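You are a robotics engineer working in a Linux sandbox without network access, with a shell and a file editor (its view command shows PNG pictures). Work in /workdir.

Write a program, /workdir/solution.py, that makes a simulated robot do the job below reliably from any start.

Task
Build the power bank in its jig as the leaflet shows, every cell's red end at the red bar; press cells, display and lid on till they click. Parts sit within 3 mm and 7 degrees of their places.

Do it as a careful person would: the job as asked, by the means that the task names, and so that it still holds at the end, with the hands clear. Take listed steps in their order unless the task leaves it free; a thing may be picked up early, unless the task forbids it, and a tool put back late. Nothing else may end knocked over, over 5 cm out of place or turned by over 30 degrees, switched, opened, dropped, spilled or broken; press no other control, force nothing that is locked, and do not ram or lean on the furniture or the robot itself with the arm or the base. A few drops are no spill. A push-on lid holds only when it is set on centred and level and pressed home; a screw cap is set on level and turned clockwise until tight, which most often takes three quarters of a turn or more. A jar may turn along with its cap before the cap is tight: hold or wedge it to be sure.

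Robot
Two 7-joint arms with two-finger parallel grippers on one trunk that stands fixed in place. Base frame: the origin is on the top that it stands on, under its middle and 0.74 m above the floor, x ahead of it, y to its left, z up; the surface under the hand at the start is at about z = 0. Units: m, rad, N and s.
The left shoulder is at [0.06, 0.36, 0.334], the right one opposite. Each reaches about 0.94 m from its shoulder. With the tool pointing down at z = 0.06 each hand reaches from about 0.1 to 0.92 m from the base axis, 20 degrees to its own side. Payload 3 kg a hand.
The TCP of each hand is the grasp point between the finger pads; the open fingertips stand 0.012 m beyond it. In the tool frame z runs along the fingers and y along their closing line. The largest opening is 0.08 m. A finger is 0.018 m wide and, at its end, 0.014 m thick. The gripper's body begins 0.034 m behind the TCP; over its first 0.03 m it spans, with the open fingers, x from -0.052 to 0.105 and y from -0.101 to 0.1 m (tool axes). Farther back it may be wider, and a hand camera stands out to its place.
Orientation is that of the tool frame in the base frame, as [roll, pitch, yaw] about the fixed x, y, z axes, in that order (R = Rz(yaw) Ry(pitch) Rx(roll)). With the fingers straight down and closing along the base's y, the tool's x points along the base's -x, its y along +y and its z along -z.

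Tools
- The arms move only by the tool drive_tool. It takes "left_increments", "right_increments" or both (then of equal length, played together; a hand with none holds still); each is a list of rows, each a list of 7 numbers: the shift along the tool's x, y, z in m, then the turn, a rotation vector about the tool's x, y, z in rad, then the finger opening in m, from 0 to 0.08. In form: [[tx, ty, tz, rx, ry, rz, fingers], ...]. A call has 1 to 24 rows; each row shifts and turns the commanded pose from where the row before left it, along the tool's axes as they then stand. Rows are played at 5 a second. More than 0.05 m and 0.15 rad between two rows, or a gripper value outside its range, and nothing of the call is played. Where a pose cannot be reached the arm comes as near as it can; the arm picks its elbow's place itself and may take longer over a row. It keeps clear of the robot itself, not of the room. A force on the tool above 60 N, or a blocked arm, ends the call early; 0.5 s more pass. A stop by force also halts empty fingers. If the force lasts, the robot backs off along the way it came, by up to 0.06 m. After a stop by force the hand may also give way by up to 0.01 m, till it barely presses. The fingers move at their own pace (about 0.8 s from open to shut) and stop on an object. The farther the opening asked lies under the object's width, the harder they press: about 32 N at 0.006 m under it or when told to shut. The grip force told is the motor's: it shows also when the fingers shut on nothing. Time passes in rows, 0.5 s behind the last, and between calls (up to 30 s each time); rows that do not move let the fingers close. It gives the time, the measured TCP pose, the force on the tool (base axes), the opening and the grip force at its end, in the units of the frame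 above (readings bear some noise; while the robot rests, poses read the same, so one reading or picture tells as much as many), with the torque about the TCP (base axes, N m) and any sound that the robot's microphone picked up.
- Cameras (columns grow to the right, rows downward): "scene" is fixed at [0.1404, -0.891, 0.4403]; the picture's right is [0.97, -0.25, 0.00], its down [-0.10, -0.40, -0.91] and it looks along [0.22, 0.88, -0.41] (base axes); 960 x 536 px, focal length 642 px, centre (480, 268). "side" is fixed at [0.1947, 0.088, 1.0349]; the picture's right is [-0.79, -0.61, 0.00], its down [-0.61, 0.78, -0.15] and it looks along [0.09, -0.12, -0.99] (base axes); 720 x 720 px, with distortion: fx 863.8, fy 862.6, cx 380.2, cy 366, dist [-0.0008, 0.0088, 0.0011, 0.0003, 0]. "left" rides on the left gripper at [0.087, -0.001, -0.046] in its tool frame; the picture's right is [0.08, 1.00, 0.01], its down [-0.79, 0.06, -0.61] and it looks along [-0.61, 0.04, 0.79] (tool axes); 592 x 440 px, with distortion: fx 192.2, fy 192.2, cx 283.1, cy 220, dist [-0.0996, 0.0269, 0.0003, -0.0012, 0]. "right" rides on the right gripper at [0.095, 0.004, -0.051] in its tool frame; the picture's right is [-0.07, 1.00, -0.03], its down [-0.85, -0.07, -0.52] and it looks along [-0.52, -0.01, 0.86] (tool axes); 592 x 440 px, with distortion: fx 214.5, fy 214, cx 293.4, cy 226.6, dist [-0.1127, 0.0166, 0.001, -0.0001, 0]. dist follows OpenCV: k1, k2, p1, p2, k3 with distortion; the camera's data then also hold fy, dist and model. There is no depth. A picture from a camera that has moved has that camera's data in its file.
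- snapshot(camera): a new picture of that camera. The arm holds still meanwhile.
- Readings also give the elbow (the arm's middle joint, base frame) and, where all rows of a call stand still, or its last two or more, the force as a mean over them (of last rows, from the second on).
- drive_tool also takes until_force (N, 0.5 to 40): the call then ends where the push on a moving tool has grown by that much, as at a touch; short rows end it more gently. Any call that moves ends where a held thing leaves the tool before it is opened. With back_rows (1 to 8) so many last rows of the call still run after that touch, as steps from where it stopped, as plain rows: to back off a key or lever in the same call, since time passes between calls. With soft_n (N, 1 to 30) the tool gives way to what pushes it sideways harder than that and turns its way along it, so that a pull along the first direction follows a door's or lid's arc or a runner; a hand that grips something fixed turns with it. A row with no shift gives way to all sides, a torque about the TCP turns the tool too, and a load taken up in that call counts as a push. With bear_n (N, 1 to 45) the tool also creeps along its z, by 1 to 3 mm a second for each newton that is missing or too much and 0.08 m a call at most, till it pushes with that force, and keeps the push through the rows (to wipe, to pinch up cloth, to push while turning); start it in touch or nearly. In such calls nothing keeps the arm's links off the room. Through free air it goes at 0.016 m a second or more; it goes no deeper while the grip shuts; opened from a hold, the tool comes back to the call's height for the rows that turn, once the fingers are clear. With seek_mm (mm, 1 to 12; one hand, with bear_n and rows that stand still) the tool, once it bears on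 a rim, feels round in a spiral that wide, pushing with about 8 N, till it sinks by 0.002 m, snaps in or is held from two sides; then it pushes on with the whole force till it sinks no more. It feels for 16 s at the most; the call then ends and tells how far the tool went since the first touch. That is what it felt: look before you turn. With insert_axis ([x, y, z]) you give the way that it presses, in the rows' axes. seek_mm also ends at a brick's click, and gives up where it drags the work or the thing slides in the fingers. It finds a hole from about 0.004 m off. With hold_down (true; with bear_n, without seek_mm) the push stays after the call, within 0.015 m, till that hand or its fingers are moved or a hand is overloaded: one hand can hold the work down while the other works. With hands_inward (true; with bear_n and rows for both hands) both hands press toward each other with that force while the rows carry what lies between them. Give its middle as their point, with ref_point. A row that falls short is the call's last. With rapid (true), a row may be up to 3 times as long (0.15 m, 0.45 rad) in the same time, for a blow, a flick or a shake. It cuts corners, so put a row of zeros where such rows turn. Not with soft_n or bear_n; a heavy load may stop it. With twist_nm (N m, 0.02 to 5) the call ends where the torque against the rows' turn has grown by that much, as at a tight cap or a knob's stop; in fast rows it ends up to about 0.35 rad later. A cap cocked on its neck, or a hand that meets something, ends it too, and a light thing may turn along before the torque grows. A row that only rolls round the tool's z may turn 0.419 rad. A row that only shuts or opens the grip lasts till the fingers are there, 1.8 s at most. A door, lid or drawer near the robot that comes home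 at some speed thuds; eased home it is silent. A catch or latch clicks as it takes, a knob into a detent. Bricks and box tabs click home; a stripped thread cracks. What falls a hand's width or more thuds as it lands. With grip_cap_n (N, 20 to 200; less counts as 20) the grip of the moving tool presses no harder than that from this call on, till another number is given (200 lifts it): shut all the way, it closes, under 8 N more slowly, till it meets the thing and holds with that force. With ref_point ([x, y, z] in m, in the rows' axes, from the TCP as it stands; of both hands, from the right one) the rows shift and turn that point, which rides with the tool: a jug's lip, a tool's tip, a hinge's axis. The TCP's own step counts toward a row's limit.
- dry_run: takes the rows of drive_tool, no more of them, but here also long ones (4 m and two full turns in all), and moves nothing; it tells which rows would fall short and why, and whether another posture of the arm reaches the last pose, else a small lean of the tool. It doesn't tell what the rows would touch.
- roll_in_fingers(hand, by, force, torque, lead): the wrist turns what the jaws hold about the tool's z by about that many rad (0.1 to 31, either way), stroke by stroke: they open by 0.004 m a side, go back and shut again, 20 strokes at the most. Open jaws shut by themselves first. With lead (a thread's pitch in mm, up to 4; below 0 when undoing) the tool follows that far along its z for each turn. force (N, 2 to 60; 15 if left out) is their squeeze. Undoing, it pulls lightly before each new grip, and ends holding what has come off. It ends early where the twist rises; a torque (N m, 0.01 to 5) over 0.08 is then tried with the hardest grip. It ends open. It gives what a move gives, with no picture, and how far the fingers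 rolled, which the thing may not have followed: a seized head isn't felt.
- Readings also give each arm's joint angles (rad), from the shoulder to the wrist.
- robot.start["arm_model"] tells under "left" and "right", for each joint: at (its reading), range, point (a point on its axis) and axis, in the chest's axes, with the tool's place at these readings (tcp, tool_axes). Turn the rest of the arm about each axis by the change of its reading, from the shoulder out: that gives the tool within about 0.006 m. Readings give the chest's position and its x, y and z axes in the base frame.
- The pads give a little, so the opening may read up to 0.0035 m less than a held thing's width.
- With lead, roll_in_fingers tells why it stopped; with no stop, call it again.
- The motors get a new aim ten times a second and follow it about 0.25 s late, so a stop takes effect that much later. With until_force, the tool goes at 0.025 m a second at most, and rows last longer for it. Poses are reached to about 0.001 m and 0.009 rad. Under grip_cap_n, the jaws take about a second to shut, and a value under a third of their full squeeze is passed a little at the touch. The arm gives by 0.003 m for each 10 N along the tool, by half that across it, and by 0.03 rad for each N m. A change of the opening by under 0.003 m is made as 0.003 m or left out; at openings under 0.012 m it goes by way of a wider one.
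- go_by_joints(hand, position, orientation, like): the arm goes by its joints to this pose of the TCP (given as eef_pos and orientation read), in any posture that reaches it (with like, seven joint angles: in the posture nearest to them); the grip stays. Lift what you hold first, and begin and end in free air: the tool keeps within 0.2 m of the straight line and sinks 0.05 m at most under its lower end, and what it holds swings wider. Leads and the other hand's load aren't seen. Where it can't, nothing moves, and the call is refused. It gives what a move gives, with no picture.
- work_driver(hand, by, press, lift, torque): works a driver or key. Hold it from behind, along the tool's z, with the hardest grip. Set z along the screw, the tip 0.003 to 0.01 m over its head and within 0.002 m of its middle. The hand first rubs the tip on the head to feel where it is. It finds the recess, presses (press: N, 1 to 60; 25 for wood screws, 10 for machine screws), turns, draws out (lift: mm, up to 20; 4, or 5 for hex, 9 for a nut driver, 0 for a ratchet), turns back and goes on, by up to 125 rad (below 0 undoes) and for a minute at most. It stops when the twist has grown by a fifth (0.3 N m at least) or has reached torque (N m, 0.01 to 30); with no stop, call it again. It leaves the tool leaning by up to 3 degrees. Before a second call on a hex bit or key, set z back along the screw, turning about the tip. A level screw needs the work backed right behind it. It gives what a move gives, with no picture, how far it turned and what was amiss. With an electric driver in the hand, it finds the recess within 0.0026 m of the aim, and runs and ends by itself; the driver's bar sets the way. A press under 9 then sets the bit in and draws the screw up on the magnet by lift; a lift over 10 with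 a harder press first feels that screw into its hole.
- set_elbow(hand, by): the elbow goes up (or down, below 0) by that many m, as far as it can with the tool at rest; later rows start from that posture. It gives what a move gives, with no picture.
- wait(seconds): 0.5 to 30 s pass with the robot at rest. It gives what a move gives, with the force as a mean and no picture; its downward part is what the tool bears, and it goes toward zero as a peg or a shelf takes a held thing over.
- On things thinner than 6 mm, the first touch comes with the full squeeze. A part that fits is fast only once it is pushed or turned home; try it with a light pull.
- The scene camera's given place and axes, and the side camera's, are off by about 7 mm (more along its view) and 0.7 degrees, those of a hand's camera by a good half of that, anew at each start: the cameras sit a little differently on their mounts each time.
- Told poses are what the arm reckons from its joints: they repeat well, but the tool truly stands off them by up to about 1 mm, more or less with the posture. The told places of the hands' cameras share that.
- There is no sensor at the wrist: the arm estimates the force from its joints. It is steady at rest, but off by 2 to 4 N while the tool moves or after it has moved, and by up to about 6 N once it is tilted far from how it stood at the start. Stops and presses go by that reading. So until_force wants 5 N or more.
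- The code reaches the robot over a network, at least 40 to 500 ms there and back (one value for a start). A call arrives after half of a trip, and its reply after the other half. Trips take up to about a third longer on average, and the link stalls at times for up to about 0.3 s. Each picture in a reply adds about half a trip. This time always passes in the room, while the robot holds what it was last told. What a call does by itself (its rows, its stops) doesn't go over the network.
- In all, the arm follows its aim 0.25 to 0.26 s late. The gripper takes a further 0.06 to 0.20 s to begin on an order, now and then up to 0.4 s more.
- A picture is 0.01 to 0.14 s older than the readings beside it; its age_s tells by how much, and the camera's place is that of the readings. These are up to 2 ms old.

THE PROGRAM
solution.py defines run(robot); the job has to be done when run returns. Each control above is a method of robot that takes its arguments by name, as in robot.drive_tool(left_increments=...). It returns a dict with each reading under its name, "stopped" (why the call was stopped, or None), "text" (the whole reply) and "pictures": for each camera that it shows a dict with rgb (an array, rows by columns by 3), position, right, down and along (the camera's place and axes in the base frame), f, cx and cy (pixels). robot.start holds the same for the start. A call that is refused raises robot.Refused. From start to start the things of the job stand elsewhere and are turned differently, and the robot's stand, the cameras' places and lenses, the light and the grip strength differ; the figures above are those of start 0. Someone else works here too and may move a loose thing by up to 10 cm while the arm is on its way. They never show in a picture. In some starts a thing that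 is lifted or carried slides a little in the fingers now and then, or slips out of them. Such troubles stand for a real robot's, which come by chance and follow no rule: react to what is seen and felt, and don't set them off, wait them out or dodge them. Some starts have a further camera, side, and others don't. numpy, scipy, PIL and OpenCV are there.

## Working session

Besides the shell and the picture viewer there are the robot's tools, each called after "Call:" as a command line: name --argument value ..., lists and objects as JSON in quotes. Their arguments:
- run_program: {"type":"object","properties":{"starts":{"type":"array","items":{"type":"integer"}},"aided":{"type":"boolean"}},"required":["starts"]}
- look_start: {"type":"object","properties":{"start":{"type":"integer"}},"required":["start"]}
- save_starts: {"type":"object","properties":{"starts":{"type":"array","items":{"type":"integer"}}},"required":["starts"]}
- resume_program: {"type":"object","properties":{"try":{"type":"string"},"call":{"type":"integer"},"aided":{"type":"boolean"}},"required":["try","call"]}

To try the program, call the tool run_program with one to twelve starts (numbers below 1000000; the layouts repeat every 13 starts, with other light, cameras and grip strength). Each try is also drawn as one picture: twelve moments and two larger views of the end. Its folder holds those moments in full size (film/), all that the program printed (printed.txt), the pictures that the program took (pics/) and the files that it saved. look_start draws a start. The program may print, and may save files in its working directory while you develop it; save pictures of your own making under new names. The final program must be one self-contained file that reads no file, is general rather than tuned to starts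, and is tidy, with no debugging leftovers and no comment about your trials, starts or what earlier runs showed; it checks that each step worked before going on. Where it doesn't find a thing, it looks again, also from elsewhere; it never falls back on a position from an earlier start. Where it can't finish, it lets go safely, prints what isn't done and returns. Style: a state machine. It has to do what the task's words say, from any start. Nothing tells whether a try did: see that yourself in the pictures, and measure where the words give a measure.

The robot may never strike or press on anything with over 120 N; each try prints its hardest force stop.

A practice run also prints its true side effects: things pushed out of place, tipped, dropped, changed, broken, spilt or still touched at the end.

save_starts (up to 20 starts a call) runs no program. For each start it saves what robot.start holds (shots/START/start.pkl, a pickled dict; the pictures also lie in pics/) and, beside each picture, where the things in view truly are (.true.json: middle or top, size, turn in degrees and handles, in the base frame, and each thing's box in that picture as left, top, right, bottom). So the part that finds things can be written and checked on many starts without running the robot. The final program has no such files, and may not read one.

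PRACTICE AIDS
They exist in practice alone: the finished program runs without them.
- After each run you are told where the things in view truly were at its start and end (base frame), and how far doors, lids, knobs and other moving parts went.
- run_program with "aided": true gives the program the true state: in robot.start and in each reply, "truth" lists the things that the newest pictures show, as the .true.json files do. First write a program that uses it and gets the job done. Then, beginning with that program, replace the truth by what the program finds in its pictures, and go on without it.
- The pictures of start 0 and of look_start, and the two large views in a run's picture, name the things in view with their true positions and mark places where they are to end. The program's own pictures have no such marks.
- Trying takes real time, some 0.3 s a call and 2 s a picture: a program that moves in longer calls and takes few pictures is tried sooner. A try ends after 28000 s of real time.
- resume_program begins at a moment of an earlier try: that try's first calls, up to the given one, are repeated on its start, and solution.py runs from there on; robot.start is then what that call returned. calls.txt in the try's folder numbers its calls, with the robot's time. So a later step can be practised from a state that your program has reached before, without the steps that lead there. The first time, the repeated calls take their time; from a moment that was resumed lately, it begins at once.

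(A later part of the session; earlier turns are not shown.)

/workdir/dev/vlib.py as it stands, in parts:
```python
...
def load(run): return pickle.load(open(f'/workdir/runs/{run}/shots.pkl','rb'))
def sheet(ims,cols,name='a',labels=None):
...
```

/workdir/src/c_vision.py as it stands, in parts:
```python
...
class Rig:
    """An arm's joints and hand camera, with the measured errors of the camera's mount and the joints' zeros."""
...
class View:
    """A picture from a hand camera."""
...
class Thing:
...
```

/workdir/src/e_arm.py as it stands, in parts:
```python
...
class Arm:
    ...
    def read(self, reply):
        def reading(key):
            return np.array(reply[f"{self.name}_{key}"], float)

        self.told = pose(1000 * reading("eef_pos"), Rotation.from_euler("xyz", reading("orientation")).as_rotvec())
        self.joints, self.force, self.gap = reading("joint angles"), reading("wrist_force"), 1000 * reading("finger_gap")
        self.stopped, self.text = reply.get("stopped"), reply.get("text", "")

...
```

```bash
cd /workdir && cat src/g_job.py dev/hook.py
```

```text
# ------------------------------------------------------------------------------------------- the job

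# Places of the camera for the left hand (x, y, yaw, pitch); those of the right hand mirror them.
OVERVIEW = [(370, 370, 0, 0.45), (370, 210, 0, 0.45), (370, 50, 0, 0.45), (220, 20, -0.9, 0.45),
            (200, 130, -0.6, 0.55), (300, 250, 0, 0.58), (300, 380, 0, 0.58)]
ORBIT = [(0.5, 0), (0.5, 0.5), (-0.5, 0.5), (-0.5, 0), (-1.5, 0), (-1.5, 0.5), (-2.5, 0.3), (-2.5, 0)]
OVERVIEW_HEIGHT = 260
TRIES = 6       # setbacks that one step may have


def levelled(part):
    """The part's pose without the turn that doesn't show or the tilt that is too slight to be real."""
    if part.kind == "cell":
        axis = part.pose[:3, 1]
        return pose(part.pose[:3, 3], (heading(axis) - np.pi / 2) * Z) @ pose(turn=np.arcsin(axis[2]) * X)
    if angle_between(part.pose[:3, 2], Z) * part.radius < 1.2:
        return pose(part.pose[:3, 3], heading(part.pose[:3, 0]) * Z)
    return part.pose


def nearest_same(kind, target, to):
    """Of the poses that leave a part as it is at the target, the one that is turned least from another."""
    if kind in ("cell", "button", "reflector"):
        axis = 1 if kind == "cell" else 2
        turn = unit(np.cross(to[:3, axis], target[:3, axis])) * angle_between(to[:3, axis], target[:3, axis])
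        return nudged(to, np.r_[target[:3, 3] - to[:3, 3], turn])
    return min((target @ same for same in SAME.get(kind, SPINS[:1])), key=lambda T: np.linalg.norm(difference(T, to)[3:]))


class Job:
    """The state machine: each state is a method that returns the next one."""

    def __init__(self, robot):
        self.robot = robot
        self.arms = [Arm(robot, name) for name in ("right", "left")]
        self.bench = Bench(self.arms)
        self.steps = list(STEPS)
        self.part = self.move = self.hold = self.aside = None
        self.setbacks = 0

    def run(self):
        state = self.start
        while state:
            try:
                state = state()
            except (Setback, self.robot.Refused) as trouble:
                print(f"Setback: {trouble}")
                self.setbacks += 1
                state = self.recover if self.setbacks < TRIES else self.give_up

    # Getting about

    def way(self, arm, goal, then=()):
        """Stops that take the hand and what it holds to a pose, clear of everything; None if there are none."""
        points = hand_points(arm.opening)
        held = self.part if self.hold is not None and arm is self.arm else None
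        if held:
            points = np.r_[points, carry(self.hold, skin(held.scale * held.shape.solids, 8))]
        for height, detour in itertools.product((70, 140, 230, 330), (False, True)):
            up, over = (raised(end, max(0, self.bench.level + height - end[2, 3])) for end in (arm.aim, goal))
            halfway = (arm.coordinates(up) + arm.coordinates(over)) / 2
            stops = [up, *[tool_pose((330, 0.6 * halfway[1], halfway[2]), halfway[6])] * detour, over]
            needed = min(8, self.bench.clearance(carry(up, points), held) - 1)
            if all(self.bench.clearance(carry(T, points), held) > needed for T in arm.between(up, stops[1:], 30, 0.25)):
                if arm.reaches(*stops, goal, *then):
                    return [*stops, goal]
                if detour:
                    return None
        return None

    def go(self, goal, arm=None, **options):
        arm = arm or self.arm
        stops = self.way(arm, goal)
        if not stops:
            raise Setback(f"the {arm.name} hand has no clear way")
        arm.drive(*stops, stride=45 if self.hold is None else 30, **options)

    def park(self, arm):
        place = tool_pose((410, 410 * arm.side, 340))
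        if np.linalg.norm(difference(arm.aim, place)) > 5:
            self.go(place, arm)

    def use(self, arm):
        self.park(self.arms[arm is self.arms[0]])
        self.arm = arm

    def look_down_on(self, place, yaw, height=140):
        """A picture from straight above a place, or from as near to that as the hand gets."""
        arm = self.arm
        inward = unit((300 * X - place) * (1, 1, 0))
        for higher, aside, turn in itertools.product((0, 60, 130), (0, 60, 120), (0, 0.8, -0.8, 1.6, -1.6)):
            tool = arm.eye_at(np.r_[place[:2], self.bench.level + height + higher] + aside * inward, yaw + turn, 0.4)
            if arm.strain(tool) < 1 and self.bench.clearance(carry(tool, hand_points(WIDEST))) > 8:
                if stops := self.way(arm, tool):
                    arm.drive(*stops, rest=2)
                    return arm.look()
        raise Setback("no place to look from")

    # What the states share

    @property
    def step(self):
        return self.steps[0]

    @property
    def base(self):
        return next(thing for thing in self.bench.parts if thing.kind == self.step.base)

    @property
    def seat(self):
        if self.aside is not None:
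            return self.aside
        return self.base.pose @ pose(self.bench.scale * np.array(self.step.at))

    def overview(self, arm):
        self.use(arm)
        for x, y, yaw, pitch in OVERVIEW:
            arm.drive(arm.eye_at(np.array([x, y * arm.side, OVERVIEW_HEIGHT]), yaw * arm.side, pitch), rest=2)
            yield arm.look()

    def refit_base(self, views):
        others = self.bench.parts
        fit(self.base, views, stiffness((0.5, 0.5, 0.01), (1e-4, 1e-4, 0.007)), others=others, reaches=(2, 1.5, 1.5))

    def sight(self, part, views, span=4.0):
        """Fits a resting part to fresh pictures. Tells whether the newest one bears it out."""
        others, height = self.bench.parts, 0.5 if len(views) == 1 else 3
        slide(part, views, lattice((span, 6), (span, 6), (0, 0), (0, 0), (0, 0), (0.05, 1)), others)
        fit(part, views, stiffness((3, 3, height), (height / 30, height / 30, 0.1)), others=others, reaches=(3, 2, 1.5))
        part.pose = levelled(part)
        fit(part, views, stiffness((3, 3, height), (1e-4, 1e-4, 0.1)), others=others, reaches=(1.5, 1.5))
        return agreement(part, views[-1:], others)[0] > 0.4

    def choose_move(self):
        for move in itertools.islice(moves(self.bench, self.arms, self.part, self.seat), 150):
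            self.use(move.arm)
            over_pick, over_seat = raised(move.pick, 60), raised(move.place, 50)
            if self.way(move.arm, over_pick, then=(move.pick, over_pick, over_seat, move.place)):
                return move
        raise Setback(f"no hand gets at the {self.part.kind}")

    # The states

    def start(self):
        for arm in self.arms:
            x, y, z = arm.aim[:3, 3]
            arm.drive(raised(arm.aim, max(0, 330 - z)), tool_pose((410, y, 340)), opening=WIDEST)
        return self.survey

    def survey(self):
        views, rigs = [], [arm.rig for arm in self.arms]
        for arm in self.arms:
            views += self.overview(arm)
            for yaw, pitch in ORBIT:
                arm.drive(arm.eye_at(310 * X, yaw * arm.side, pitch, 240), rest=2)
                views.append(arm.look())
            balance_colours(arm.rig, views)
        calibrate_by_landmarks(views, rigs)
        plan = Plan(views, self.bench.level + 10)
        self.bench.find_fixtures(plan)
        self.bench.find_jig(plan)
        if not self.bench.jig:
            raise Setback("the jig isn't in sight")
        calibrate_by_edges([self.bench.jig], views, rigs)
        self.bench.measure()
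        self.bench.find_parts(plan)
        calibrate_by_edges([thing for thing in self.bench.parts if thing.kind != "cell"], views, rigs)
        self.bench.measure()
        return self.next_step

    def next_step(self):
        if not self.steps:
            return self.finish
        self.aside = None
        wanted = [thing for thing in self.bench.loose if thing.kind == self.step.kind]
        if not wanted:
            raise Setback(f"no {self.step.kind} is in sight")
        self.part = min(wanted, key=lambda thing: np.linalg.norm(thing.middle - self.seat[:3, 3]))
        return self.approach

    def approach(self):
        part = self.part
        self.move = self.choose_move()
        arm, planned = self.arm, part.pose
        views = [self.look_down_on(part.middle, arm.coordinates(self.move.pick)[6])]
        if not self.sight(part, views):
            raise Setback(f"the {part.kind} is gone")
        back = part.scale * (part.shape.high[2] - self.move.grip.at[2]) + 6
        for _ in range(3):
            pick = nearest_same(part.kind, part.pose, planned) @ inverse(planned) @ self.move.pick
            if len(views) > 1:
                break
            self.go(backed(pick, back), opening=opening_for(self.move.grip, part.scale), rest=2)
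            views.append(arm.look())
            if not self.sight(part, views, 2):
                raise Setback(f"the {part.kind} is gone")
        self.move = self.move._replace(pick=pick)
        arm.home_in(backed(pick, back - 3), 0.4)
        return self.grasp

    def grasp(self):
        arm, part = self.arm, self.part
        arm.drive(self.move.pick, stride=3, rest=1, until_force=TOUCH + 2)
        arm.drive(opening=0, rest=3)
        view = arm.look()
        fit(part, [view], stiffness((1, 1, 0.02), (0.003, 0.003, 0.03)), others=self.bench.parts, reaches=(3, 2, 1.5, 1.5))
        self.hold = inverse(view.tool) @ part.pose
        if not -4 < arm.gap - part.scale * self.move.grip.width < 2.5:
            raise Setback(f"the fingers didn't close on the {part.kind}")
        arm.drive(raised(arm.aim, 16), stride=4)
        return self.bring

    def bring(self):
        arm, part = self.arm, self.part
        seat = nearest_same(part.kind, self.seat, self.move.place @ self.hold)
        self.go(raised(seat @ inverse(self.hold), self.step.entry + 15), rest=2)
        view = arm.look()
        part.pose = view.tool @ self.hold
        fit(part, [view], stiffness((2, 0.5, 0.02), (0.003, 0.003, 0.01), view.tool[:3, :3]), reaches=(3, 2, 1.5, 1.5))
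        if agreement(part, [view])[0] < 0.4:
            raise Setback(f"the {part.kind} isn't in the fingers")
        self.hold = inverse(view.tool) @ part.pose
        self.refit_base([view])
        return self.insert

    def insert(self):
        arm, part = self.arm, self.part
        seat = nearest_same(part.kind, self.seat, self.move.place @ self.hold)
        tool = seat @ inverse(self.hold)
        arm.home_in(raised(tool, max(self.step.entry, self.move.drop) * part.scale + 1.5))
        arm.look()
        arm.feel(raised(tool, self.move.drop - 0.3), stride=2, rest=1, until_force=TOUCH)
        arm.look()
        part.pose = arm.pose @ self.hold
        self.hold = None
        arm.drive(opening=part.scale * self.move.grip.width + 2 * LET_GO, rest=3)
        arm.drive(raised(arm.aim, 20), stride=5)
        part.pose = seat
        return self.press if self.step.clicks else self.check

    def press(self):
        arm, part = self.arm, self.part
        top = part.place(part.shape.high[2] * Z)
        tool = tool_pose(top + TIP * Z, arm.coordinates(arm.aim)[6])
        arm.drive(raised(tool, 15), opening=0, rest=4)
        arm.look()
        arm.feel(raised(tool, -2), stride=2, until_force=TOUCH)
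        for _ in range(8):
            if "click" in arm.text or arm.force[2] > 46:
                break
            arm.drive(raised(arm.aim, -2.5), stride=1.3, rest=2)
        arm.drive(raised(tool, 20), stride=6)
        return self.check

    def check(self):
        part, seat = self.part, self.part.pose
        self.arm.drive(opening=WIDEST, rest=3)
        views = [self.arm.look(), self.look_down_on(part.middle, self.arm.coordinates(self.arm.aim)[6], 150)]
        self.refit_base(views)
        self.sight(part, views, 2)
        self.bench.loose.remove(part)
        self.bench.built.append(part)
        self.steps.pop(0)
        self.setbacks = 0
        return self.next_step

    def recover(self):
        return self.give_up

    def give_up(self):
        print("Not done:", ", ".join(step.kind for step in self.steps))

    def finish(self):
        self.park(self.arm)


def run(robot):
    Job(robot).run()


# ======================================================================= DEV ONLY
import time, pickle, os, copy, traceback
np.set_printoptions(precision=2, suppress=True, linewidth=220)
_LOG=None; _T0=time.time()
def log(*a): print(*a,file=_LOG,flush=True)
def show(T): return np.r_[T[:3,3],Rotation.from_matrix(T[:3,:3]).as_euler('xyz',degrees=True)]
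def dshow(a,b):
    d=difference(inverse(b)@a,np.eye(4)); return np.r_[d[:3],np.degrees(d[3:])]
class Proxy:
    def __init__(s,r): s.r=r; s.start=r.start; s.Refused=r.Refused; s.n=0; s.truth=None; s.t={}
    def __getattr__(s,name):
        def call(**k):
            t=time.time(); s.n+=1; r=getattr(s.r,name)(**k); s.t[name]=s.t.get(name,0)+time.time()-t
            if r.get('truth'): s.truth=r['truth']
            if name=='drive_tool':
                extra=[l for l in r['text'].split('\n') if not l.startswith(('left_','right_','chest','clock','left joints','right joints'))]
                if extra: log(f'    [{s.n}]',' / '.join(extra)[:300])
            if name=='dry_run':
                bad=[f'{k}: {v}' for k,v in r.items() if 'fall short' in k]
                if bad and s.t.setdefault('bad',0)<60: s.t['bad']+=1; log(f'    [{s.n}] dry',bad[0][:200])
            return r
        return call
def _wrap(cls,name,after):
    f=getattr(cls,name)
    def g(self,*a,**k): return after(f,self,*a,**k)
    g.__name__=name; setattr(cls,name,g)
def _thing(t): return (t.kind,t.pose.copy(),t.scale)
def _look(f,arm):
    r=arm.robot.snapshot(camera=arm.name); p=r['pictures'][arm.name]; v=arm.view(p); v.n=arm.robot.n; j=_JOB
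    q={k:x for k,x in p.items() if k!='rgb'}; q['png']=cv2.imencode('.png',p['rgb'])[1]
    pickle.dump(dict(pic=q,hand=arm.name,q=arm.joints,gap=arm.gap,n=v.n,state=_STATE,kind=j.part.kind if j.part else None,step=len(STEPS)-len(j.steps),hold=j.hold,truth=r.get('truth'),
        rig=(arm.rig.error,arm.rig.camera,arm.rig.balance),things=[_thing(t) for t in j.bench.parts],part=j.part and _thing(j.part)),_VIEWS); _VIEWS.flush()
    return v
_wrap(Arm,'look',_look)
def _feel(f,arm,*stops,**k):
    r=f(arm,*stops,**k)
    if 'until_force' in k or 'bear_n' in k or (_STATE=='press' and k.get('stride',9)<2) or not stops:
        log(f'    [{arm.robot.n}] feel',difference(arm.pose,stops[-1])[:3] if stops else '',f'z {arm.pose[2,3]:.2f} F',arm.force,f'gap {arm.gap:.2f}')
    return r
_wrap(Arm,'feel',_feel)
def _home(f,arm,T,*a,**k):
    n=arm.robot.n; f(arm,T,*a,**k); log('    home',arm.robot.n-n,difference(arm.pose,T)*(1,1,1,1e3,1e3,1e3))
_wrap(Arm,'home_in',_home)
def _sight(f,j,part,views,*a,**k):
    p=part.pose; r=f(j,part,views,*a,**k); log('    sight',[v.n for v in views],dshow(part.pose,p),np.array([agreement(part,[v],j.bench.parts)[0] for v in views]),f'foot {part.corners()[:,2].min()-j.bench.level:.2f}'); return r
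_wrap(Job,'sight',_sight)
def _refit(f,j,views,*a,**k):
    p=j.base.pose; r=f(j,views,*a,**k); log('    base',[v.n for v in views],dshow(j.base.pose,p),np.array(agreement(j.base,views,j.bench.parts))); return r
_wrap(Job,'refit_base',_refit)
def _save(job):
    b=job.bench
    pickle.dump(dict(level=b.level,scale=b.scale,jig=_thing(b.jig),fixtures=[_thing(t) for t in b.fixtures],loose=[_thing(t) for t in b.loose],built=[_thing(t) for t in b.built],left=len(job.steps),arm=job.arms.index(job.arm),
        arms=[({k:v for k,v in vars(a).items() if k not in('robot','rig')},vars(a.rig)) for a in job.arms],n=job.robot.n),open(f'state{job.robot.n}.pkl','wb'))
def _load(robot,path):
    d=pickle.load(open(path,'rb')); arms=iter(d['arms']); init=Arm.__init__
    def fake(a,robot,name):
        av,rv=next(arms); vars(a).update(av); a.robot=robot; a.rig=Rig(None,None); vars(a.rig).update(rv)
    Arm.__init__=fake; job=Job(robot); Arm.__init__=init; b=job.bench
    b.level,b.scale,b.jig=d['level'],d['scale'],Thing(*d['jig'])
    for k in('fixtures','loose','built'): setattr(b,k,[Thing(*t) for t in d[k]])
    job.steps=STEPS[len(STEPS)-d['left']:]; job.arm=job.arms[d['arm']]; robot.n=d['n']
    return job
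def run(robot):
    global _LOG,_VIEWS,_JOB,_STATE
    _LOG=open('log.txt','w'); _VIEWS=open('views.pkl','wb'); robot=Proxy(robot)
    job=_JOB=Job(robot) if not RESUME else _load(robot,RESUME)
    pickle.dump({a.name:(a.rig.model,a.rig.chest) for a in job.arms},open('rigs.pkl','wb'))
    def state(f,j):
        global _STATE
        _STATE=f.__name__
        if _STATE=='next_step' and j.bench.jig:
            _save(j); log(f'== step {len(STEPS)-len(j.steps)} {j.steps[0].kind if j.steps else ""} call {robot.n} t {time.time()-_T0:.0f}')
            if len(STEPS)-len(j.steps)>=UNTIL: return None
        h=j.hold; seat=j.seat if _STATE=='check' else None; base=j.base if _STATE=='check' else None
        try: r=f(j)
        except (Setback,robot.Refused) as e: log(f'  !! {_STATE} [{robot.n}]',e); raise
        if _STATE=='survey':
            log(f'  scale {j.bench.scale:.4f} level {j.bench.level:.2f}','missing',[k for k in KIT if j.bench.missing(k)],[(t.kind,t.pose[:2,3].round()) for t in j.bench.fixtures[3:]],show(j.bench.jig.pose))
        elif _STATE=='approach' and j.move: log('  approach',j.arm.name,f'grip {j.move.grip.width:.1f} cost {j.move.cost:.2f} drop {j.move.drop:.1f}',j.arm.coordinates(j.move.pick),j.arm.coordinates(j.move.place)[3:])
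        elif _STATE=='grasp' and j.hold is not None: log('  grasp',f'gap-width {j.arm.gap-j.part.scale*j.move.grip.width:.2f} hold',show(DOWN@j.hold))
        elif h is not None and j.hold is not None and h is not j.hold: log(' ',_STATE,'hold change',difference(j.hold,h)*(1,1,1,57.3,57.3,57.3))
        elif _STATE=='check': log('  check',j.part.kind,show(inverse(base.pose)@j.part.pose)/np.r_[[j.bench.scale]*3,1,1,1],'->',r and r.__name__)
        elif _STATE not in('next_step',): log(' ',_STATE,'->',r and r.__name__)
        return r
    names=[n for n in list(vars(Job))]; names=names[names.index('start'):]
    for n in names:
        if not n.startswith('_'): _wrap(Job,n,state)
    if RESUME: job.start=job.next_step
    try: job.run()
    except Exception: log(traceback.format_exc()); raise
    finally: log('END left',len(job.steps),'calls',robot.n,f't {time.time()-_T0:.0f}',{k:round(v) for k,v in robot.t.items()})
```

```bash
cd /workdir && sed -n 1,30p runs/011_start4/log.txt | cut -c1-260; echo ...; sed -n 105,175p runs/011_start4/log.txt | cut -c1-260; echo ...; tail -25 runs/011_start4/log.txt | cut -c1-260; ls runs/011_start4; head -5 runs/011_start4/calls.txt; tail -3 runs/011_start4/calls.txt | cut -c1-200; cat dev/lab.py dev/vlib.py
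```

```text
  start -> survey
  scale 1.0577 level -10.25 missing [] [('leaflet', array([530., -41.])), ('beyond', array([ 530., -496.]))] [302.77  10.24  -1.79  -0.13   0.04 -90.97]
== step 0 shell call 66 t 93
    sight [71] [ 0.12  0.32 -0.42 -1.44 -0.03 -0.1 ] [0.98] foot 0.19
    sight [71, 74] [ 0.01 -0.1   0.43  0.   -0.    0.04] [0.97 0.98] foot 0.62
    home 2 [-0.09 -0.18 -0.11 -1.31  2.7  -0.26]
  approach left grip 25.1 cost 0.52 drop 0.0 [460.63  12.07   9.25  -0.    -0.     0.     0.04] [ 0.    0.   -0.   -0.02]
    [77] feel [ 0.53 -0.28  0.23] z 9.48 F [-1.5  1.6 -0.4] gap 30.40
    [78] feel  z 9.48 F [-3.2  1.5  0.5] gap 25.20
  grasp gap-width -1.35 hold [ -0.89 -13.59 -19.19   0.12   0.28 -89.77]
    base [83] [-0.52  0.3   0.   -0.    0.   -0.03] [ 0.61 44.  ]
  bring hold change [-0.09 -0.09 -0.    0.03 -0.02 -0.02]
    home 6 [-0.3  -0.04  0.06 -4.18  1.17 -0.79]
    [91] stopped in row 4 (left hand): the force on the tool changed by as much as was asked; the commanded pose now lies on the row's line, as far along as the tool got
    [91] feel [-0.1   0.66  5.97] z 23.01 F [-1.6  0.6  0. ] gap 25.20
    [93] feel  z 23.01 F [-1.6  0.1 -1.2] gap 30.10
  insert -> check
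    [95] feel  z 43.61 F [ 0.  -0.8 -1.9] gap 79.70
    base [96, 99] [ 0.32 -0.38  0.   -0.   -0.    0.04] [  0.85 261.  ]
    sight [96, 99] [ 0.01 -0.38  0.44  0.13 -0.04  0.21] [0.97 0.99] foot 8.90
  check shell [-0.29  0.    0.41  0.13 -0.04  0.18] -> next_step
== step 1 red bar call 99 t 139
    sight [104] [-0.22 -0.04  0.6  -0.42 -0.06  0.05] [0.95] foot 3.95
    sight [104, 107] [ 2.   -0.43  1.97 -1.05  2.44  0.01] [0.92 0.86] foot 2.89
    home 3 [ 0.07 -0.25 -0.38  2.76  0.02  3.43]
  approach left grip 2.3 cost 0.02 drop 0.0 [490.67 214.06  20.55   0.04   0.02  -0.    -1.59] [-0.   -0.    0.   -1.58]
    [111] feel [ 0.01  0.21 -0.01] z 20.54 F [-1.7 -0.1  1.3] gap 14.50
    [112] feel  z 20.64 F [-2.1  0.7  0. ] gap 1.00
  grasp gap-width -1.43 hold [  0.31  -0.1  -25.13  -0.25   0.24  -0.21]
    base [117] [-0.12  0.27 -0.   -0.   -0.   -0.06] [  0.99 178.  ]
...
  grasp gap-width -1.57 hold [-0.07 -0.01 -8.49  0.07  6.18 89.97]
    base [251] [-0.6  -0.2  -0.   -0.   -0.   -0.13] [  0.85 121.  ]
  bring hold change [ 0.   -0.04 -0.    0.    0.02 -0.07]
    home 4 [ 0.1  -0.17 -0.03  1.39  0.37  0.72]
    [257] stopped in row 4 (right hand): the force on the tool changed by as much as was asked; the commanded pose now lies on the row's line, as far along as the tool got
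    [257] feel [ 0.5  -0.27 10.68] z 34.74 F [-0.3 -0.3  0. ] gap 17.70
    [259] feel  z 34.84 F [-0.4  0.   0. ] gap 23.60
  insert -> press
    [263] feel [ 0.37  0.38 10.76] z 40.34 F [ 0.7  0.2 -0.7] gap 0.00
    [264] feel [-0.08 -0.13 11.68] z 38.74 F [0.2 0.3 1.5] gap 0.00
    [265] feel [ 0.22  0.17 13.08] z 37.64 F [ 0.2 -0.3  5.1] gap 0.00
    [266] feel [ 0.52  0.07 12.98] z 35.04 F [0.4 0.1 5.1] gap 0.00
    [267] feel [ 0.62 -0.03 14.98] z 34.54 F [ 0.8 -0.4  9.7] gap 0.00
    [268] feel [ 0.52  0.07 16.98] z 34.04 F [-0.2 -1.5 15. ] gap 0.00
    [269] feel [ 0.72  0.17 18.98] z 33.54 F [-1.  -2.4 21.4] gap 0.00
    [270] feel [ 0.92  0.57 21.08] z 33.14 F [-1.8 -4.6 28.8] gap 0.00
    [271] heard: snap
    [271] feel [ 1.12  0.77 23.27] z 32.84 F [-4.  -6.9 34.4] gap 0.00
  press -> check
    [273] feel  z 61.84 F [ 0.1 -0.6  0.2] gap 79.20
    base [274, 277] [ 0.75  0.4  -0.   -0.   -0.    0.24] [  0.93 304.  ]
    sight [274, 277] [ 0.58  0.27  0.58  0.05 -6.18  0.12] [0.33 0.34] foot 11.86
  check cell [-79.4    0.2   11.59   0.06   0.    -0.12] -> next_step
== step 6 cell call 277 t 343
    sight [281] [ 0.2  -0.13  0.39  0.27  3.17  0.21] [0.92] foot 4.56
    sight [281, 284] [-0.09  0.06 -0.31 -0.44 -0.   -0.03] [0.93 0.87] foot 4.51
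    home 3 [ 0.02 -0.   -0.21  4.43 -0.28 -3.85]
  approach right grip 18.2 cost 2.02 drop 9.5 [374.05 165.34  12.39  -0.06  -0.     0.     3.13] [ 0.3  -0.01  0.    3.12]
    [288] feel [ 0.3  -0.66 -0.21] z 12.18 F [-0.3  0.3  0.3] gap 25.70
    [289] feel  z 12.38 F [-0.2  0.2  0.5] gap 17.70
  grasp gap-width -1.57 hold [ 0.19 -0.03 -8.67  0.03  2.93 90.1 ]
    base [294] [ 0.4   0.   -0.   -0.   -0.   -0.03] [  0.84 123.  ]
  bring hold change [-0.01 -0.09 -0.   -0.   -0.05  0.07]
    home 6 [0.09 0.21 0.22 1.14 3.85 1.83]
    [302] stopped in row 7 (right hand): the force on the tool changed by as much as was asked; the commanded pose now lies on the row's line, as far along as the tool got
    [302] feel [ 0.09 -0.31  2.73] z 30.53 F [ 0.3 -0.1  0.1] gap 17.70
    [304] feel  z 30.43 F [ 0.   0.4 -0.6] gap 23.60
  insert -> press
    [308] stopped in row 9 (right hand): the force on the tool changed by as much as was asked; the commanded pose now lies on the row's line, as far along as the tool got
    [308] feel [0.02 0.72 8.87] z 37.93 F [-0.1  0.7  0. ] gap 0.00
    [309] feel [ 0.04 -0.23 10.81] z 37.33 F [-1.8  0.3  4.4] gap 0.00
    [310] feel [ 0.04 -0.23 11.21] z 35.23 F [-1.9  0.   5.2] gap 0.00
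    [311] heard: snap
    [311] feel [ 0.03  0.36 11.11] z 32.63 F [-1.8  0.   3.7] gap 0.00
    [312] feel [ 0.33  0.66 12.81] z 31.83 F [-3.4  0.   9.1] gap 0.00
    [313] feel [ 0.33  0.66 15.21] z 31.73 F [-4.7 -3.7 17.4] gap 0.00
    [314] feel [ 0.33  0.76 17.71] z 31.73 F [-5.7 -5.5 22.3] gap 0.00
    [315] feel [ 0.33  0.66 20.21] z 31.73 F [-5.3 -3.9 29.2] gap 0.00
    [316] feel [ 0.33  0.86 22.61] z 31.63 F [-5.8 -7.1 35.5] gap 0.00
  press -> check
    [318] feel  z 59.84 F [ 0.1 -0.4  0. ] gap 80.10
    base [319, 322] [-0.9   0.34 -0.   -0.   -0.    0.04] [  0.91 305.  ]
    sight [319, 322] [ -0.8    0.6   -1.     0.64 -20.11  -0.45] [0.45 0.39] foot 10.38
  check cell [-57.38   0.28  10.47   0.55   0.    -0.59] -> next_step
== step 7 cell call 322 t 427
    sight [326] [ 0.19 -0.4   0.12  0.12 -4.56  0.18] [0.93] foot 4.58
    sight [326, 329] [-0.1   0.07 -0.33 -0.13 -0.   -0.04] [0.95 0.86] foot 4.33
    home 3 [-0.05  0.31  0.5   1.68  2.3   1.06]
  approach right grip 18.2 cost 2.00 drop 9.4 [269.54 220.59  12.21   0.08  -0.     0.     3.12] [ 0.3  -0.01  0.    3.12]
    [333] feel [ 0.29 -0.43 -0.43] z 11.78 F [-0.6  1.4 -1.1] gap 25.70
    [334] feel  z 11.98 F [-0.6  1.2 -0.8] gap 17.90
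  grasp gap-width -0.57 hold [ 0.46 -0.1  -8.72  0.02 -4.64 90.04]
    base [339] [ 0.15 -0.22 -0.   -0.   -0.   -0.07] [  0.86 121.  ]
  bring hold change [ 0.35  0.   -0.   -0.   -0.01  0.06]
    home 4 [ 0.07 -0.09  0.07 -1.91  1.8  -1.58]
    [345] feel [ 0.57 -0.    0.05] z 27.84 F [ 0.6  0.8 -1.8] gap 17.90
    [347] feel  z 27.84 F [ 0.8  0.7 -1.2] gap 22.80
  insert -> press
    [351] stopped in row 7 (right hand): the force on the tool changed by as much as was asked; the commanded pose now lies on the row's line, as far along as the tool got
    [351] feel [-0.31  0.88  8.74] z 38.15 F [-0.2  0.2 -1. ] gap 0.00
    [352] feel [-0.17  0.16 11.05] z 37.95 F [-1.2  0.2  4. ] gap 0.00
...
    [439] feel [-0.19  0.86 13.16] z 37.47 F [-4.3 -0.5  8.8] gap 0.00
    [440] feel [-0.19  0.65 12.66] z 34.47 F [-3.7  0.3  7.5] gap 0.00
    [441] feel [ 0.01  0.65 14.76] z 34.07 F [-5.  -0.1 13.9] gap 0.00
    [442] feel [-0.09  0.75 16.86] z 33.67 F [-6.5 -1.3 20.9] gap 0.00
    [443] feel [ 0.11  0.95 18.96] z 33.27 F [-7.3 -1.6 28.1] gap 0.00
    [444] heard: snap
    [444] feel [ 0.11  1.15 21.16] z 32.97 F [-8.3 -2.8 33.2] gap 0.00
    [445] feel [-0.09  1.45 23.26] z 32.57 F [-9.  -2.3 38.8] gap 0.00
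  press -> check
    [447] feel  z 60.88 F [-1.   0.8 -0.7] gap 79.70
    base [448, 451] [ 0.29  0.06 -0.   -0.   -0.    0.06] [  0.87 188.  ]
    sight [448, 451] [ -1.13   0.33   1.32  -0.74 -15.12  -0.79] [0.52 0.52] foot 12.45
  check cell [ 8.13  0.25 12.59 -0.84  0.01 -0.74] -> next_step
== step 10 cell call 451 t 625
    sight [458] [ 0.16  0.26 -0.15  0.74  1.68  0.04] [0.82] foot 0.02
    sight [458, 461] [ 0.17  0.13 -0.64  0.42  0.01  0.55] [0.81 0.59] foot -0.87
    home 3 [-0.22 -0.26  0.25  1.92 -2.79  2.87]
  approach left grip 18.2 cost 2.22 drop 10.1 [427.76 359.29   7.73  -0.04  -0.     0.    -0.63] [ 0.3  -0.01  0.   -0.02]
    [465] feel [ 0.07 -0.07 -0.23] z 7.50 F [-2.9 -1.1  1. ] gap 25.50
    [466] feel  z 7.50 F [-2.9 -1.   1. ] gap 18.00
  grasp gap-width -1.27 hold [ -0.76  -0.07  -8.52  -0.07   1.5  -90.58]
  !! bring [471] the cell isn't in the fingers
  recover -> give_up
  give_up -> None
END left 6 calls 471 t 647 {'drive_tool': 482, 'dry_run': 29, 'snapshot': 80}
calls.txt
film
film.png
log.txt
pics
printed.txt
rigs.pkl
solution.py
state133.pkl
state167.pkl
state196.pkl
state231.pkl
state277.pkl
state322.pkl
state365.pkl
state407.pkl
state451.pkl
state66.pkl
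state99.pkl
views.pkl
1 1.9 s drive_tool
2 3.8 s drive_tool
3 4.0 s dry_run
4 6.5 s drive_tool
5 8.6 s drive_tool
469 680.7 s dry_run
470 685.2 s drive_tool
471 685.4 s snapshot
import glob, pickle, sys, time, os
from vlib import sheet, up, load
for _f in sorted(glob.glob('/workdir/src/*.py')): exec(compile(open(_f).read(),_f,'exec'))
np.set_printoptions(precision=2, suppress=True, linewidth=200)
def mkviews(S,model):
    rigs={h:Rig(model[h],pose((0,0,334))) for h in ('left','right')}
    V=[]
    for s in S:
        v=View(s,rigs[s['hand']],s['q'],1000*s['gap']); v.rig.camera=inverse(pose(1000*np.array(s['p']),Rotation.from_euler('xyz',s['rpy']).as_rotvec()))@v.told; v.correct(); v.tag=s['tag']; v.truth=s.get('truth'); V.append(v)
    return V,rigs
def overlay(t,v,others=(),n=400,reach=2,pad=8):
    e=Edges(t,v,reach,others)
    if not e.count: return np.zeros((n,n,3),np.uint8)
    uv=v.project(t.place(e.point))[0]; c=(uv.min(0)+uv.max(0))/2; r=np.ptp(uv,axis=0).max()/2+pad; k=n/(2*r)
    im=cv2.warpAffine(v.raw,np.array([[k,0,n/2-k*c[0]],[0,k,n/2-k*c[1]]]),(n,n),flags=cv2.INTER_CUBIC)
    im=np.clip(im*(230/max(np.percentile(im,99.5),1)),0,255).astype(np.uint8)
    for p,ok in zip(uv,e.agree()): cv2.circle(im,tuple(np.round(16*((p-c)*k+n/2)).astype(int)),20,(0,255,255) if ok else (255,0,255),-1,cv2.LINE_AA,4)
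    return im
def show(T): return np.r_[T[:3,3],Rotation.from_matrix(T[:3,:3]).as_euler('xyz',degrees=True)]
def flat(x,y,z,yaw): return pose((x,y,z),(0,0,np.radians(yaw)))
KIND={'power bank shell':'shell','red contact bar':'red bar','black contact bar':'black bar','power bank board':'board','port plate':'port plate','cell strap':'strap','lamp reflector':'reflector','power button':'button','round cell':'cell','charge display':'display','power bank lid':'lid'}
def truth_things(truth):
    sc=[t for t in truth if t['name'] in('power bank shell','power bank lid')][0]['size'][0]*1000/186.8; out=[]
    for t in truth:
        if t['name'] in KIND:
            th=Thing(KIND[t['name']],flat(*(1000*np.array(t['centre'])),t['yaw']),sc); th.pose[:3,3]-=th.middle-th.pose[:3,3]; th.tilt=t['tilt']; out.append(th)
    return out
def surveyed(run):
    S=load(run); V,rigs=mkviews(S,S[0]['arm_model'])
    for r in rigs.values(): balance_colours(r,V)
    f=f'/workdir/runs/{run}/cal.pkl'
    if not os.path.exists(f):
        P=calibrate_by_landmarks(V,list(rigs.values())); pickle.dump((P,[r.error for r in rigs.values()]),open(f,'wb'))
    P,E=pickle.load(open(f,'rb'))
    for r,e in zip(rigs.values(),E): r.error=e
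    for v in V: v.correct()
    return V,rigs,P,truth_things(max((v.truth for v in V),key=lambda tr:sum(t['name'] in KIND for t in tr)))
LAY=[0,1,2,3,5,6,7,8,9,10,11,12]
import numpy as np, cv2, pickle
from scipy.spatial.transform import Rotation as Rot
np.set_printoptions(precision=4, suppress=True, linewidth=200)
def load(run): return pickle.load(open(f'/workdir/runs/{run}/shots.pkl','rb'))
def sheet(ims,cols,name='a',labels=None):
    h=max(i.shape[0] for i in ims); w=max(i.shape[1] for i in ims)
    rows=(len(ims)+cols-1)//cols
    out=np.zeros((rows*h,cols*w,3),np.uint8)
    for k,i in enumerate(ims):
        if i.ndim==2: i=np.dstack([i]*3)
        i=np.ascontiguousarray(np.clip(i,0,255).astype(np.uint8))
        if labels is not None: cv2.putText(i,str(labels[k]),(3,14),0,0.5,(255,255,0),1)
        out[k//cols*h:k//cols*h+i.shape[0],k%cols*w:k%cols*w+i.shape[1]]=i
    cv2.imwrite(f'/workdir/v/{name}.png',out[...,::-1])
def up(i,k): return cv2.resize(np.ascontiguousarray(i),None,fx=k,fy=k,interpolation=cv2.INTER_CUBIC)
```

View /workdir/runs/011_start4/film.png

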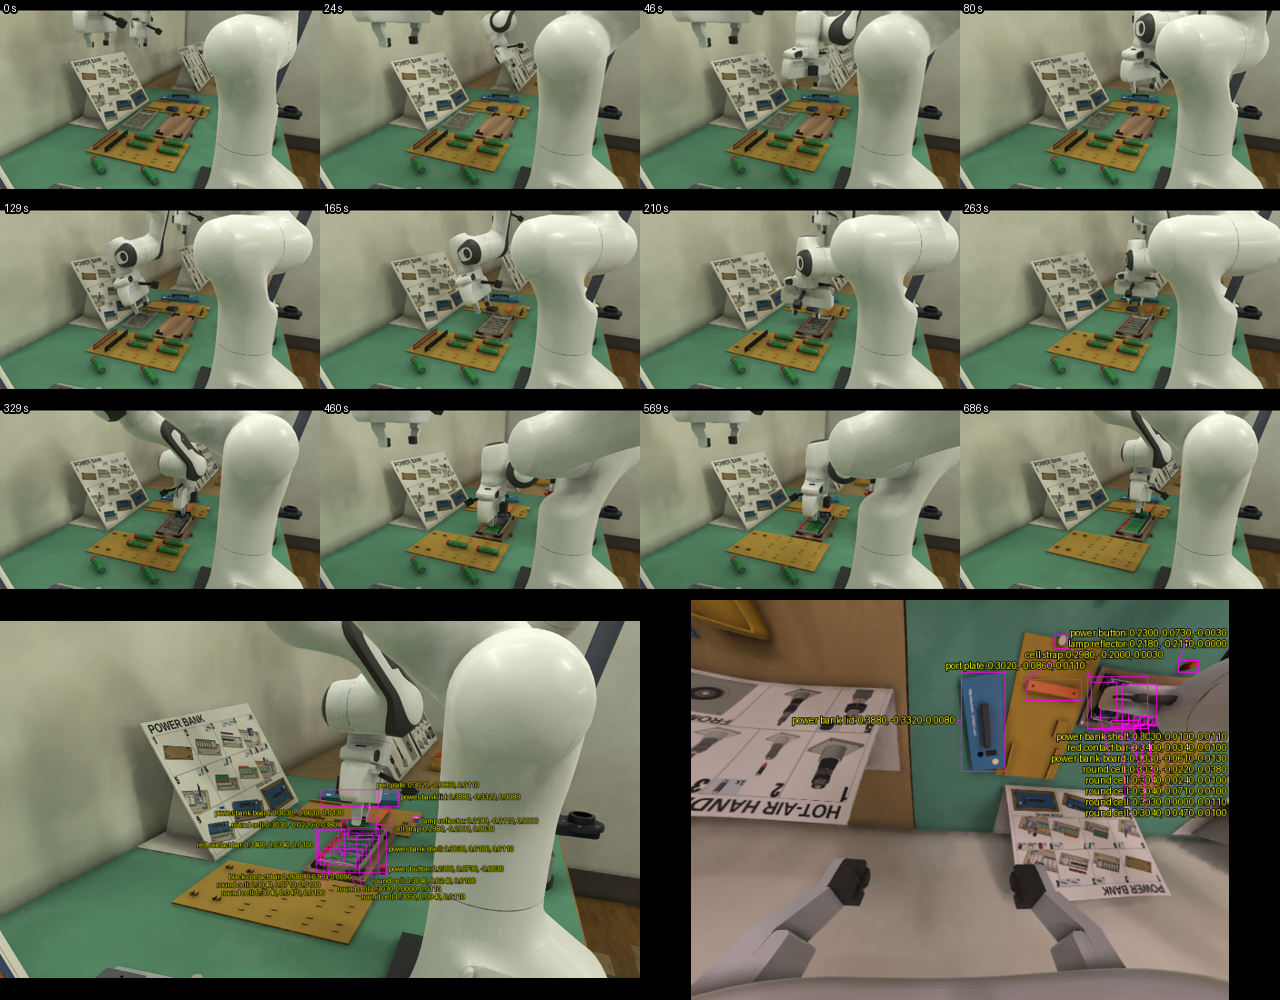

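```bash
cd /workdir && sed -n 30,105p runs/011_start4/log.txt | cut -c1-200 | grep -v "sight\|base\|home"; grep -n "snap\|click" -B2 runs/011_start4/log.txt | cut -c1-150 | tail -22; ls runs/011_start4/film; ls start0/pics
```

```text
  bring hold change [ 2.45  0.01 -0.   -0.   -0.01 -0.1 ]
    [125] stopped in row 6 (left hand): the force on the tool changed by as much as was asked; the commanded pose now lies on the row's line, as far along as the tool got
    [125] feel [0.23 0.1  4.39] z 30.00 F [-0.9 -0.7  1.3] gap 1.00
    [127] feel  z 30.10 F [-1.6 -0.4  0.3] gap 6.00
  insert -> check
    [129] feel  z 50.40 F [-0.7  0.1 -1.7] gap 80.10
  check red bar [-23.26  33.85   1.77  -0.29   1.13  -0.  ] -> next_step
== step 2 black bar call 133 t 180
  approach left grip 2.3 cost 0.09 drop 0.0 [448.49 217.91  18.57  -0.    -0.     0.    -1.59] [-0.   -0.    0.   -1.59]
    [145] feel [-0.1   0.32  0.13] z 18.70 F [-0.9 -2.3 -0.2] gap 14.50
    [146] feel  z 18.70 F [-0.8 -2.3  0.1] gap 1.00
  grasp gap-width -1.43 hold [  0.36  -0.06 -25.16  -0.05  -0.03  -0.03]
  bring hold change [-0.08 -0.04 -0.    0.19 -0.02 -0.06]
    [159] stopped in row 8 (left hand): the force on the tool changed by as much as was asked; the commanded pose now lies on the row's line, as far along as the tool got
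    [159] feel [ 0.52 -0.06 -0.24] z 25.38 F [0.3 0.  1.7] gap 1.00
    [161] feel  z 25.38 F [0.3 0.3 1.5] gap 6.00
  insert -> check
    [163] feel  z 44.98 F [-1.8  0.4 -0.2] gap 80.10
  check black bar [-17.6  -34.83  12.11  -2.49   5.23   0.15] -> next_step
== step 3 board call 167 t 218
  approach left grip 28.9 cost 0.06 drop 0.0 [ 365.09 -167.02   18.72    0.      0.     -0.     -1.59] [-0.   -0.    0.   -1.59]
    [177] feel [-0.14  0.06 -0.24] z 18.48 F [-2.4  0.  -1.6] gap 36.40
    [178] feel  z 18.48 F [-2.2  0.  -1.3] gap 29.10
  grasp gap-width -1.47 hold [-13.69   9.41 -17.1   -0.27  -0.02   0.15]
  bring hold change [ 0.12  0.09 -0.    0.01 -0.06  0.02]
    [188] stopped in row 6 (left hand): the force on the tool changed by as much as was asked; the commanded pose now lies on the row's line, as far along as the tool got
    [188] feel [ 0.12 -0.43  2.05] z 26.42 F [-0.6  0.2  1.9] gap 29.10
    [190] feel  z 26.52 F [-0.1 -0.5  1.3] gap 35.00
  insert -> check
    [192] feel  z 46.12 F [-2.1 -1.  -1.3] gap 80.10
  check board [66.29  0.42  8.7  -0.    0.    0.14] -> next_step
== step 4 port plate call 196 t 245
  approach left grip 2.3 cost 0.14 drop 0.0 [ 237.68 -164.94   22.7    -0.      0.      0.     -1.59] [-0.   -0.    0.   -3.16]
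    [209] feel [-0.38  0.4  -0.12] z 22.59 F [-1.3 -0.5  0. ] gap 14.50
    [210] feel  z 22.59 F [-1.1 -0.6  0.2] gap 1.00
  grasp gap-width -1.43 hold [  0.29  -0.17 -28.04  -0.01  -0.11  89.61]
  bring hold change [-0.03  0.18 -0.    0.03  0.   -0.26]
    [223] stopped in row 8 (left hand): the force on the tool changed by as much as was asked; the commanded pose now lies on the row's line, as far along as the tool got
    [223] feel [0.19 0.01 0.71] z 29.21 F [-2.7  1.3  1.6] gap 1.00
    [225] feel  z 29.31 F [-2.7  0.5  1.4] gap 6.00
  insert -> check
    [227] feel  z 49.11 F [-1.4 -0.8 -1.1] gap 80.10
  check port plate [91.08 -1.34  1.82  1.91 -7.57  2.01] -> next_step
== step 5 cell call 231 t 281
  approach right grip 18.2 cost 1.12 drop 5.5 [268.47 167.43  12.22  -0.1    0.     0.     3.13] [-0.   -0.    0.    3.12]
    [245] feel [ 0.09  0.35 -0.42] z 11.80 F [-0.5 -0.1 -1.2] gap 25.70
    [246] feel  z 11.80 F [-0.6 -0.3 -1.1] gap 17.70
  grasp gap-width -1.57 hold [-0.07 -0.01 -8.49  0.07  6.18 89.97]
120-    [270] feel [ 0.92  0.57 21.08] z 33.14 F [-1.8 -4.6 28.8] gap 0.00
121:    [271] heard: snap
--
145-    [309] feel [ 0.04 -0.23 10.81] z 37.33 F [-1.8  0.3  4.4] gap 0.00
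146-    [310] feel [ 0.04 -0.23 11.21] z 35.23 F [-1.9  0.   5.2] gap 0.00
147:    [311] heard: snap
--
175-    [352] feel [-0.17  0.16 11.05] z 37.95 F [-1.2  0.2  4. ] gap 0.00
176-    [353] feel [ 0.23  0.36 10.25] z 34.65 F [-1.3  0.9  2.9] gap 0.00
177:    [354] heard: snap
--
205-    [394] feel [-0.42  0.28 11.18] z 37.86 F [-0.6 -0.2  4.6] gap 0.00
206-    [395] feel [-0.32  0.28 12.58] z 36.76 F [-1.8  0.9  8.4] gap 0.00
207:    [396] heard: snap
--
239-    [442] feel [-0.09  0.75 16.86] z 33.67 F [-6.5 -1.3 20.9] gap 0.00
240-    [443] feel [ 0.11  0.95 18.96] z 33.27 F [-7.3 -1.6 28.1] gap 0.00
241:    [444] heard: snap
--
258-  recover -> give_up
259-  give_up -> None
260:END left 6 calls 471 t 647 {'drive_tool': 482, 'dry_run': 29, 'snapshot': 80}
00_0s.png
01_24s.png
02_46s.png
03_80s.png
04_129s.png
05_165s.png
06_210s.png
07_263s.png
08_329s.png
09_460s.png
10_569s.png
11_686s.png
000_left.json
000_left.png
000_right.json
000_right.png
000_scene.json
000_scene.png
000_side.json
000_side.png
```

```bash
cd /workdir
cat >> dev/lab.py <<'E'
def runviews(run):
    """views of a dev run, keyed by call number; rigs hold the last calibration"""
    d=glob.glob(f'/workdir/runs/{run}*')[0]; R=pickle.load(open(d+'/rigs.pkl','rb')); rigs={h:Rig(*R[h]) for h in R}; S=[]
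    with open(d+'/views.pkl','rb') as f:
        while True:
            try: S.append(pickle.load(f))
            except Exception: break
    for s in S: r=rigs[s['hand']]; r.error,r.camera,r.balance=s['rig']
    class L(dict):
        def __missing__(self,n):
            s=self.S[n]; p=dict(s['pic']); p['rgb']=cv2.imdecode(p['png'],1); v=self[n]=View(p,rigs[s['hand']],s['q'],s['gap']); v.s=s; v.n=n
            v.things=[Thing(*t) for t in s['things']]; v.part=s['part'] and next((t for t in v.things if t.kind==s['part'][0] and np.allclose(t.pose,s['part'][1])),Thing(*s['part']))
            return v
    V=L(); V.S={s['n']:s for s in S}
    return V,rigs
E
cat > dev/t9.py <<'E'
exec(open('lab.py').read())
V,rigs=runviews('011')
print([(n,s['hand'][0],s['state'][:3]) for n,s in V.S.items() if n>60][:60])
ims=[]
for n in (83,90,92,117,124,126,184,187,189,251,256,258):
    if n in V.S: ims.append(V[n].raw[40:400,100:500])
sheet(ims,4,labels=[n for n in (83,90,92,117,124,126,184,187,189,251,256,258) if n in V.S])
E
cd dev && python t9.py
```

```text
[(62, 'l', 'sur'), (64, 'l', 'sur'), (66, 'l', 'sur'), (71, 'l', 'app'), (74, 'l', 'app'), (79, 'l', 'gra'), (83, 'l', 'bri'), (90, 'l', 'ins'), (92, 'l', 'ins'), (96, 'l', 'che'), (99, 'l', 'che'), (104, 'l', 'app'), (107, 'l', 'app'), (113, 'l', 'gra'), (117, 'l', 'bri'), (124, 'l', 'ins'), (126, 'l', 'ins'), (130, 'l', 'che'), (133, 'l', 'che'), (137, 'l', 'app'), (140, 'l', 'app'), (147, 'l', 'gra'), (151, 'l', 'bri'), (158, 'l', 'ins'), (160, 'l', 'ins'), (164, 'l', 'che'), (167, 'l', 'che'), (171, 'l', 'app'), (174, 'l', 'app'), (179, 'l', 'gra'), (183, 'l', 'bri'), (187, 'l', 'ins'), (189, 'l', 'ins'), (193, 'l', 'che'), (196, 'l', 'che'), (200, 'l', 'app'), (203, 'l', 'app'), (211, 'l', 'gra'), (215, 'l', 'bri'), (222, 'l',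 'ins'), (224, 'l', 'ins'), (228, 'l', 'che'), (231, 'l', 'che'), (239, 'r', 'app'), (242, 'r', 'app'), (247, 'r', 'gra'), (251, 'r', 'bri'), (256, 'r', 'ins'), (258, 'r', 'ins'), (262, 'r', 'pre'), (274, 'r', 'che'), (277, 'r', 'che'), (281, 'r', 'app'), (284, 'r', 'app'), (290, 'r', 'gra'), (294, 'r', 'bri'), (301, 'r', 'ins'), (303, 'r', 'ins'), (307, 'r', 'pre'), (319, 'r', 'che')]
```

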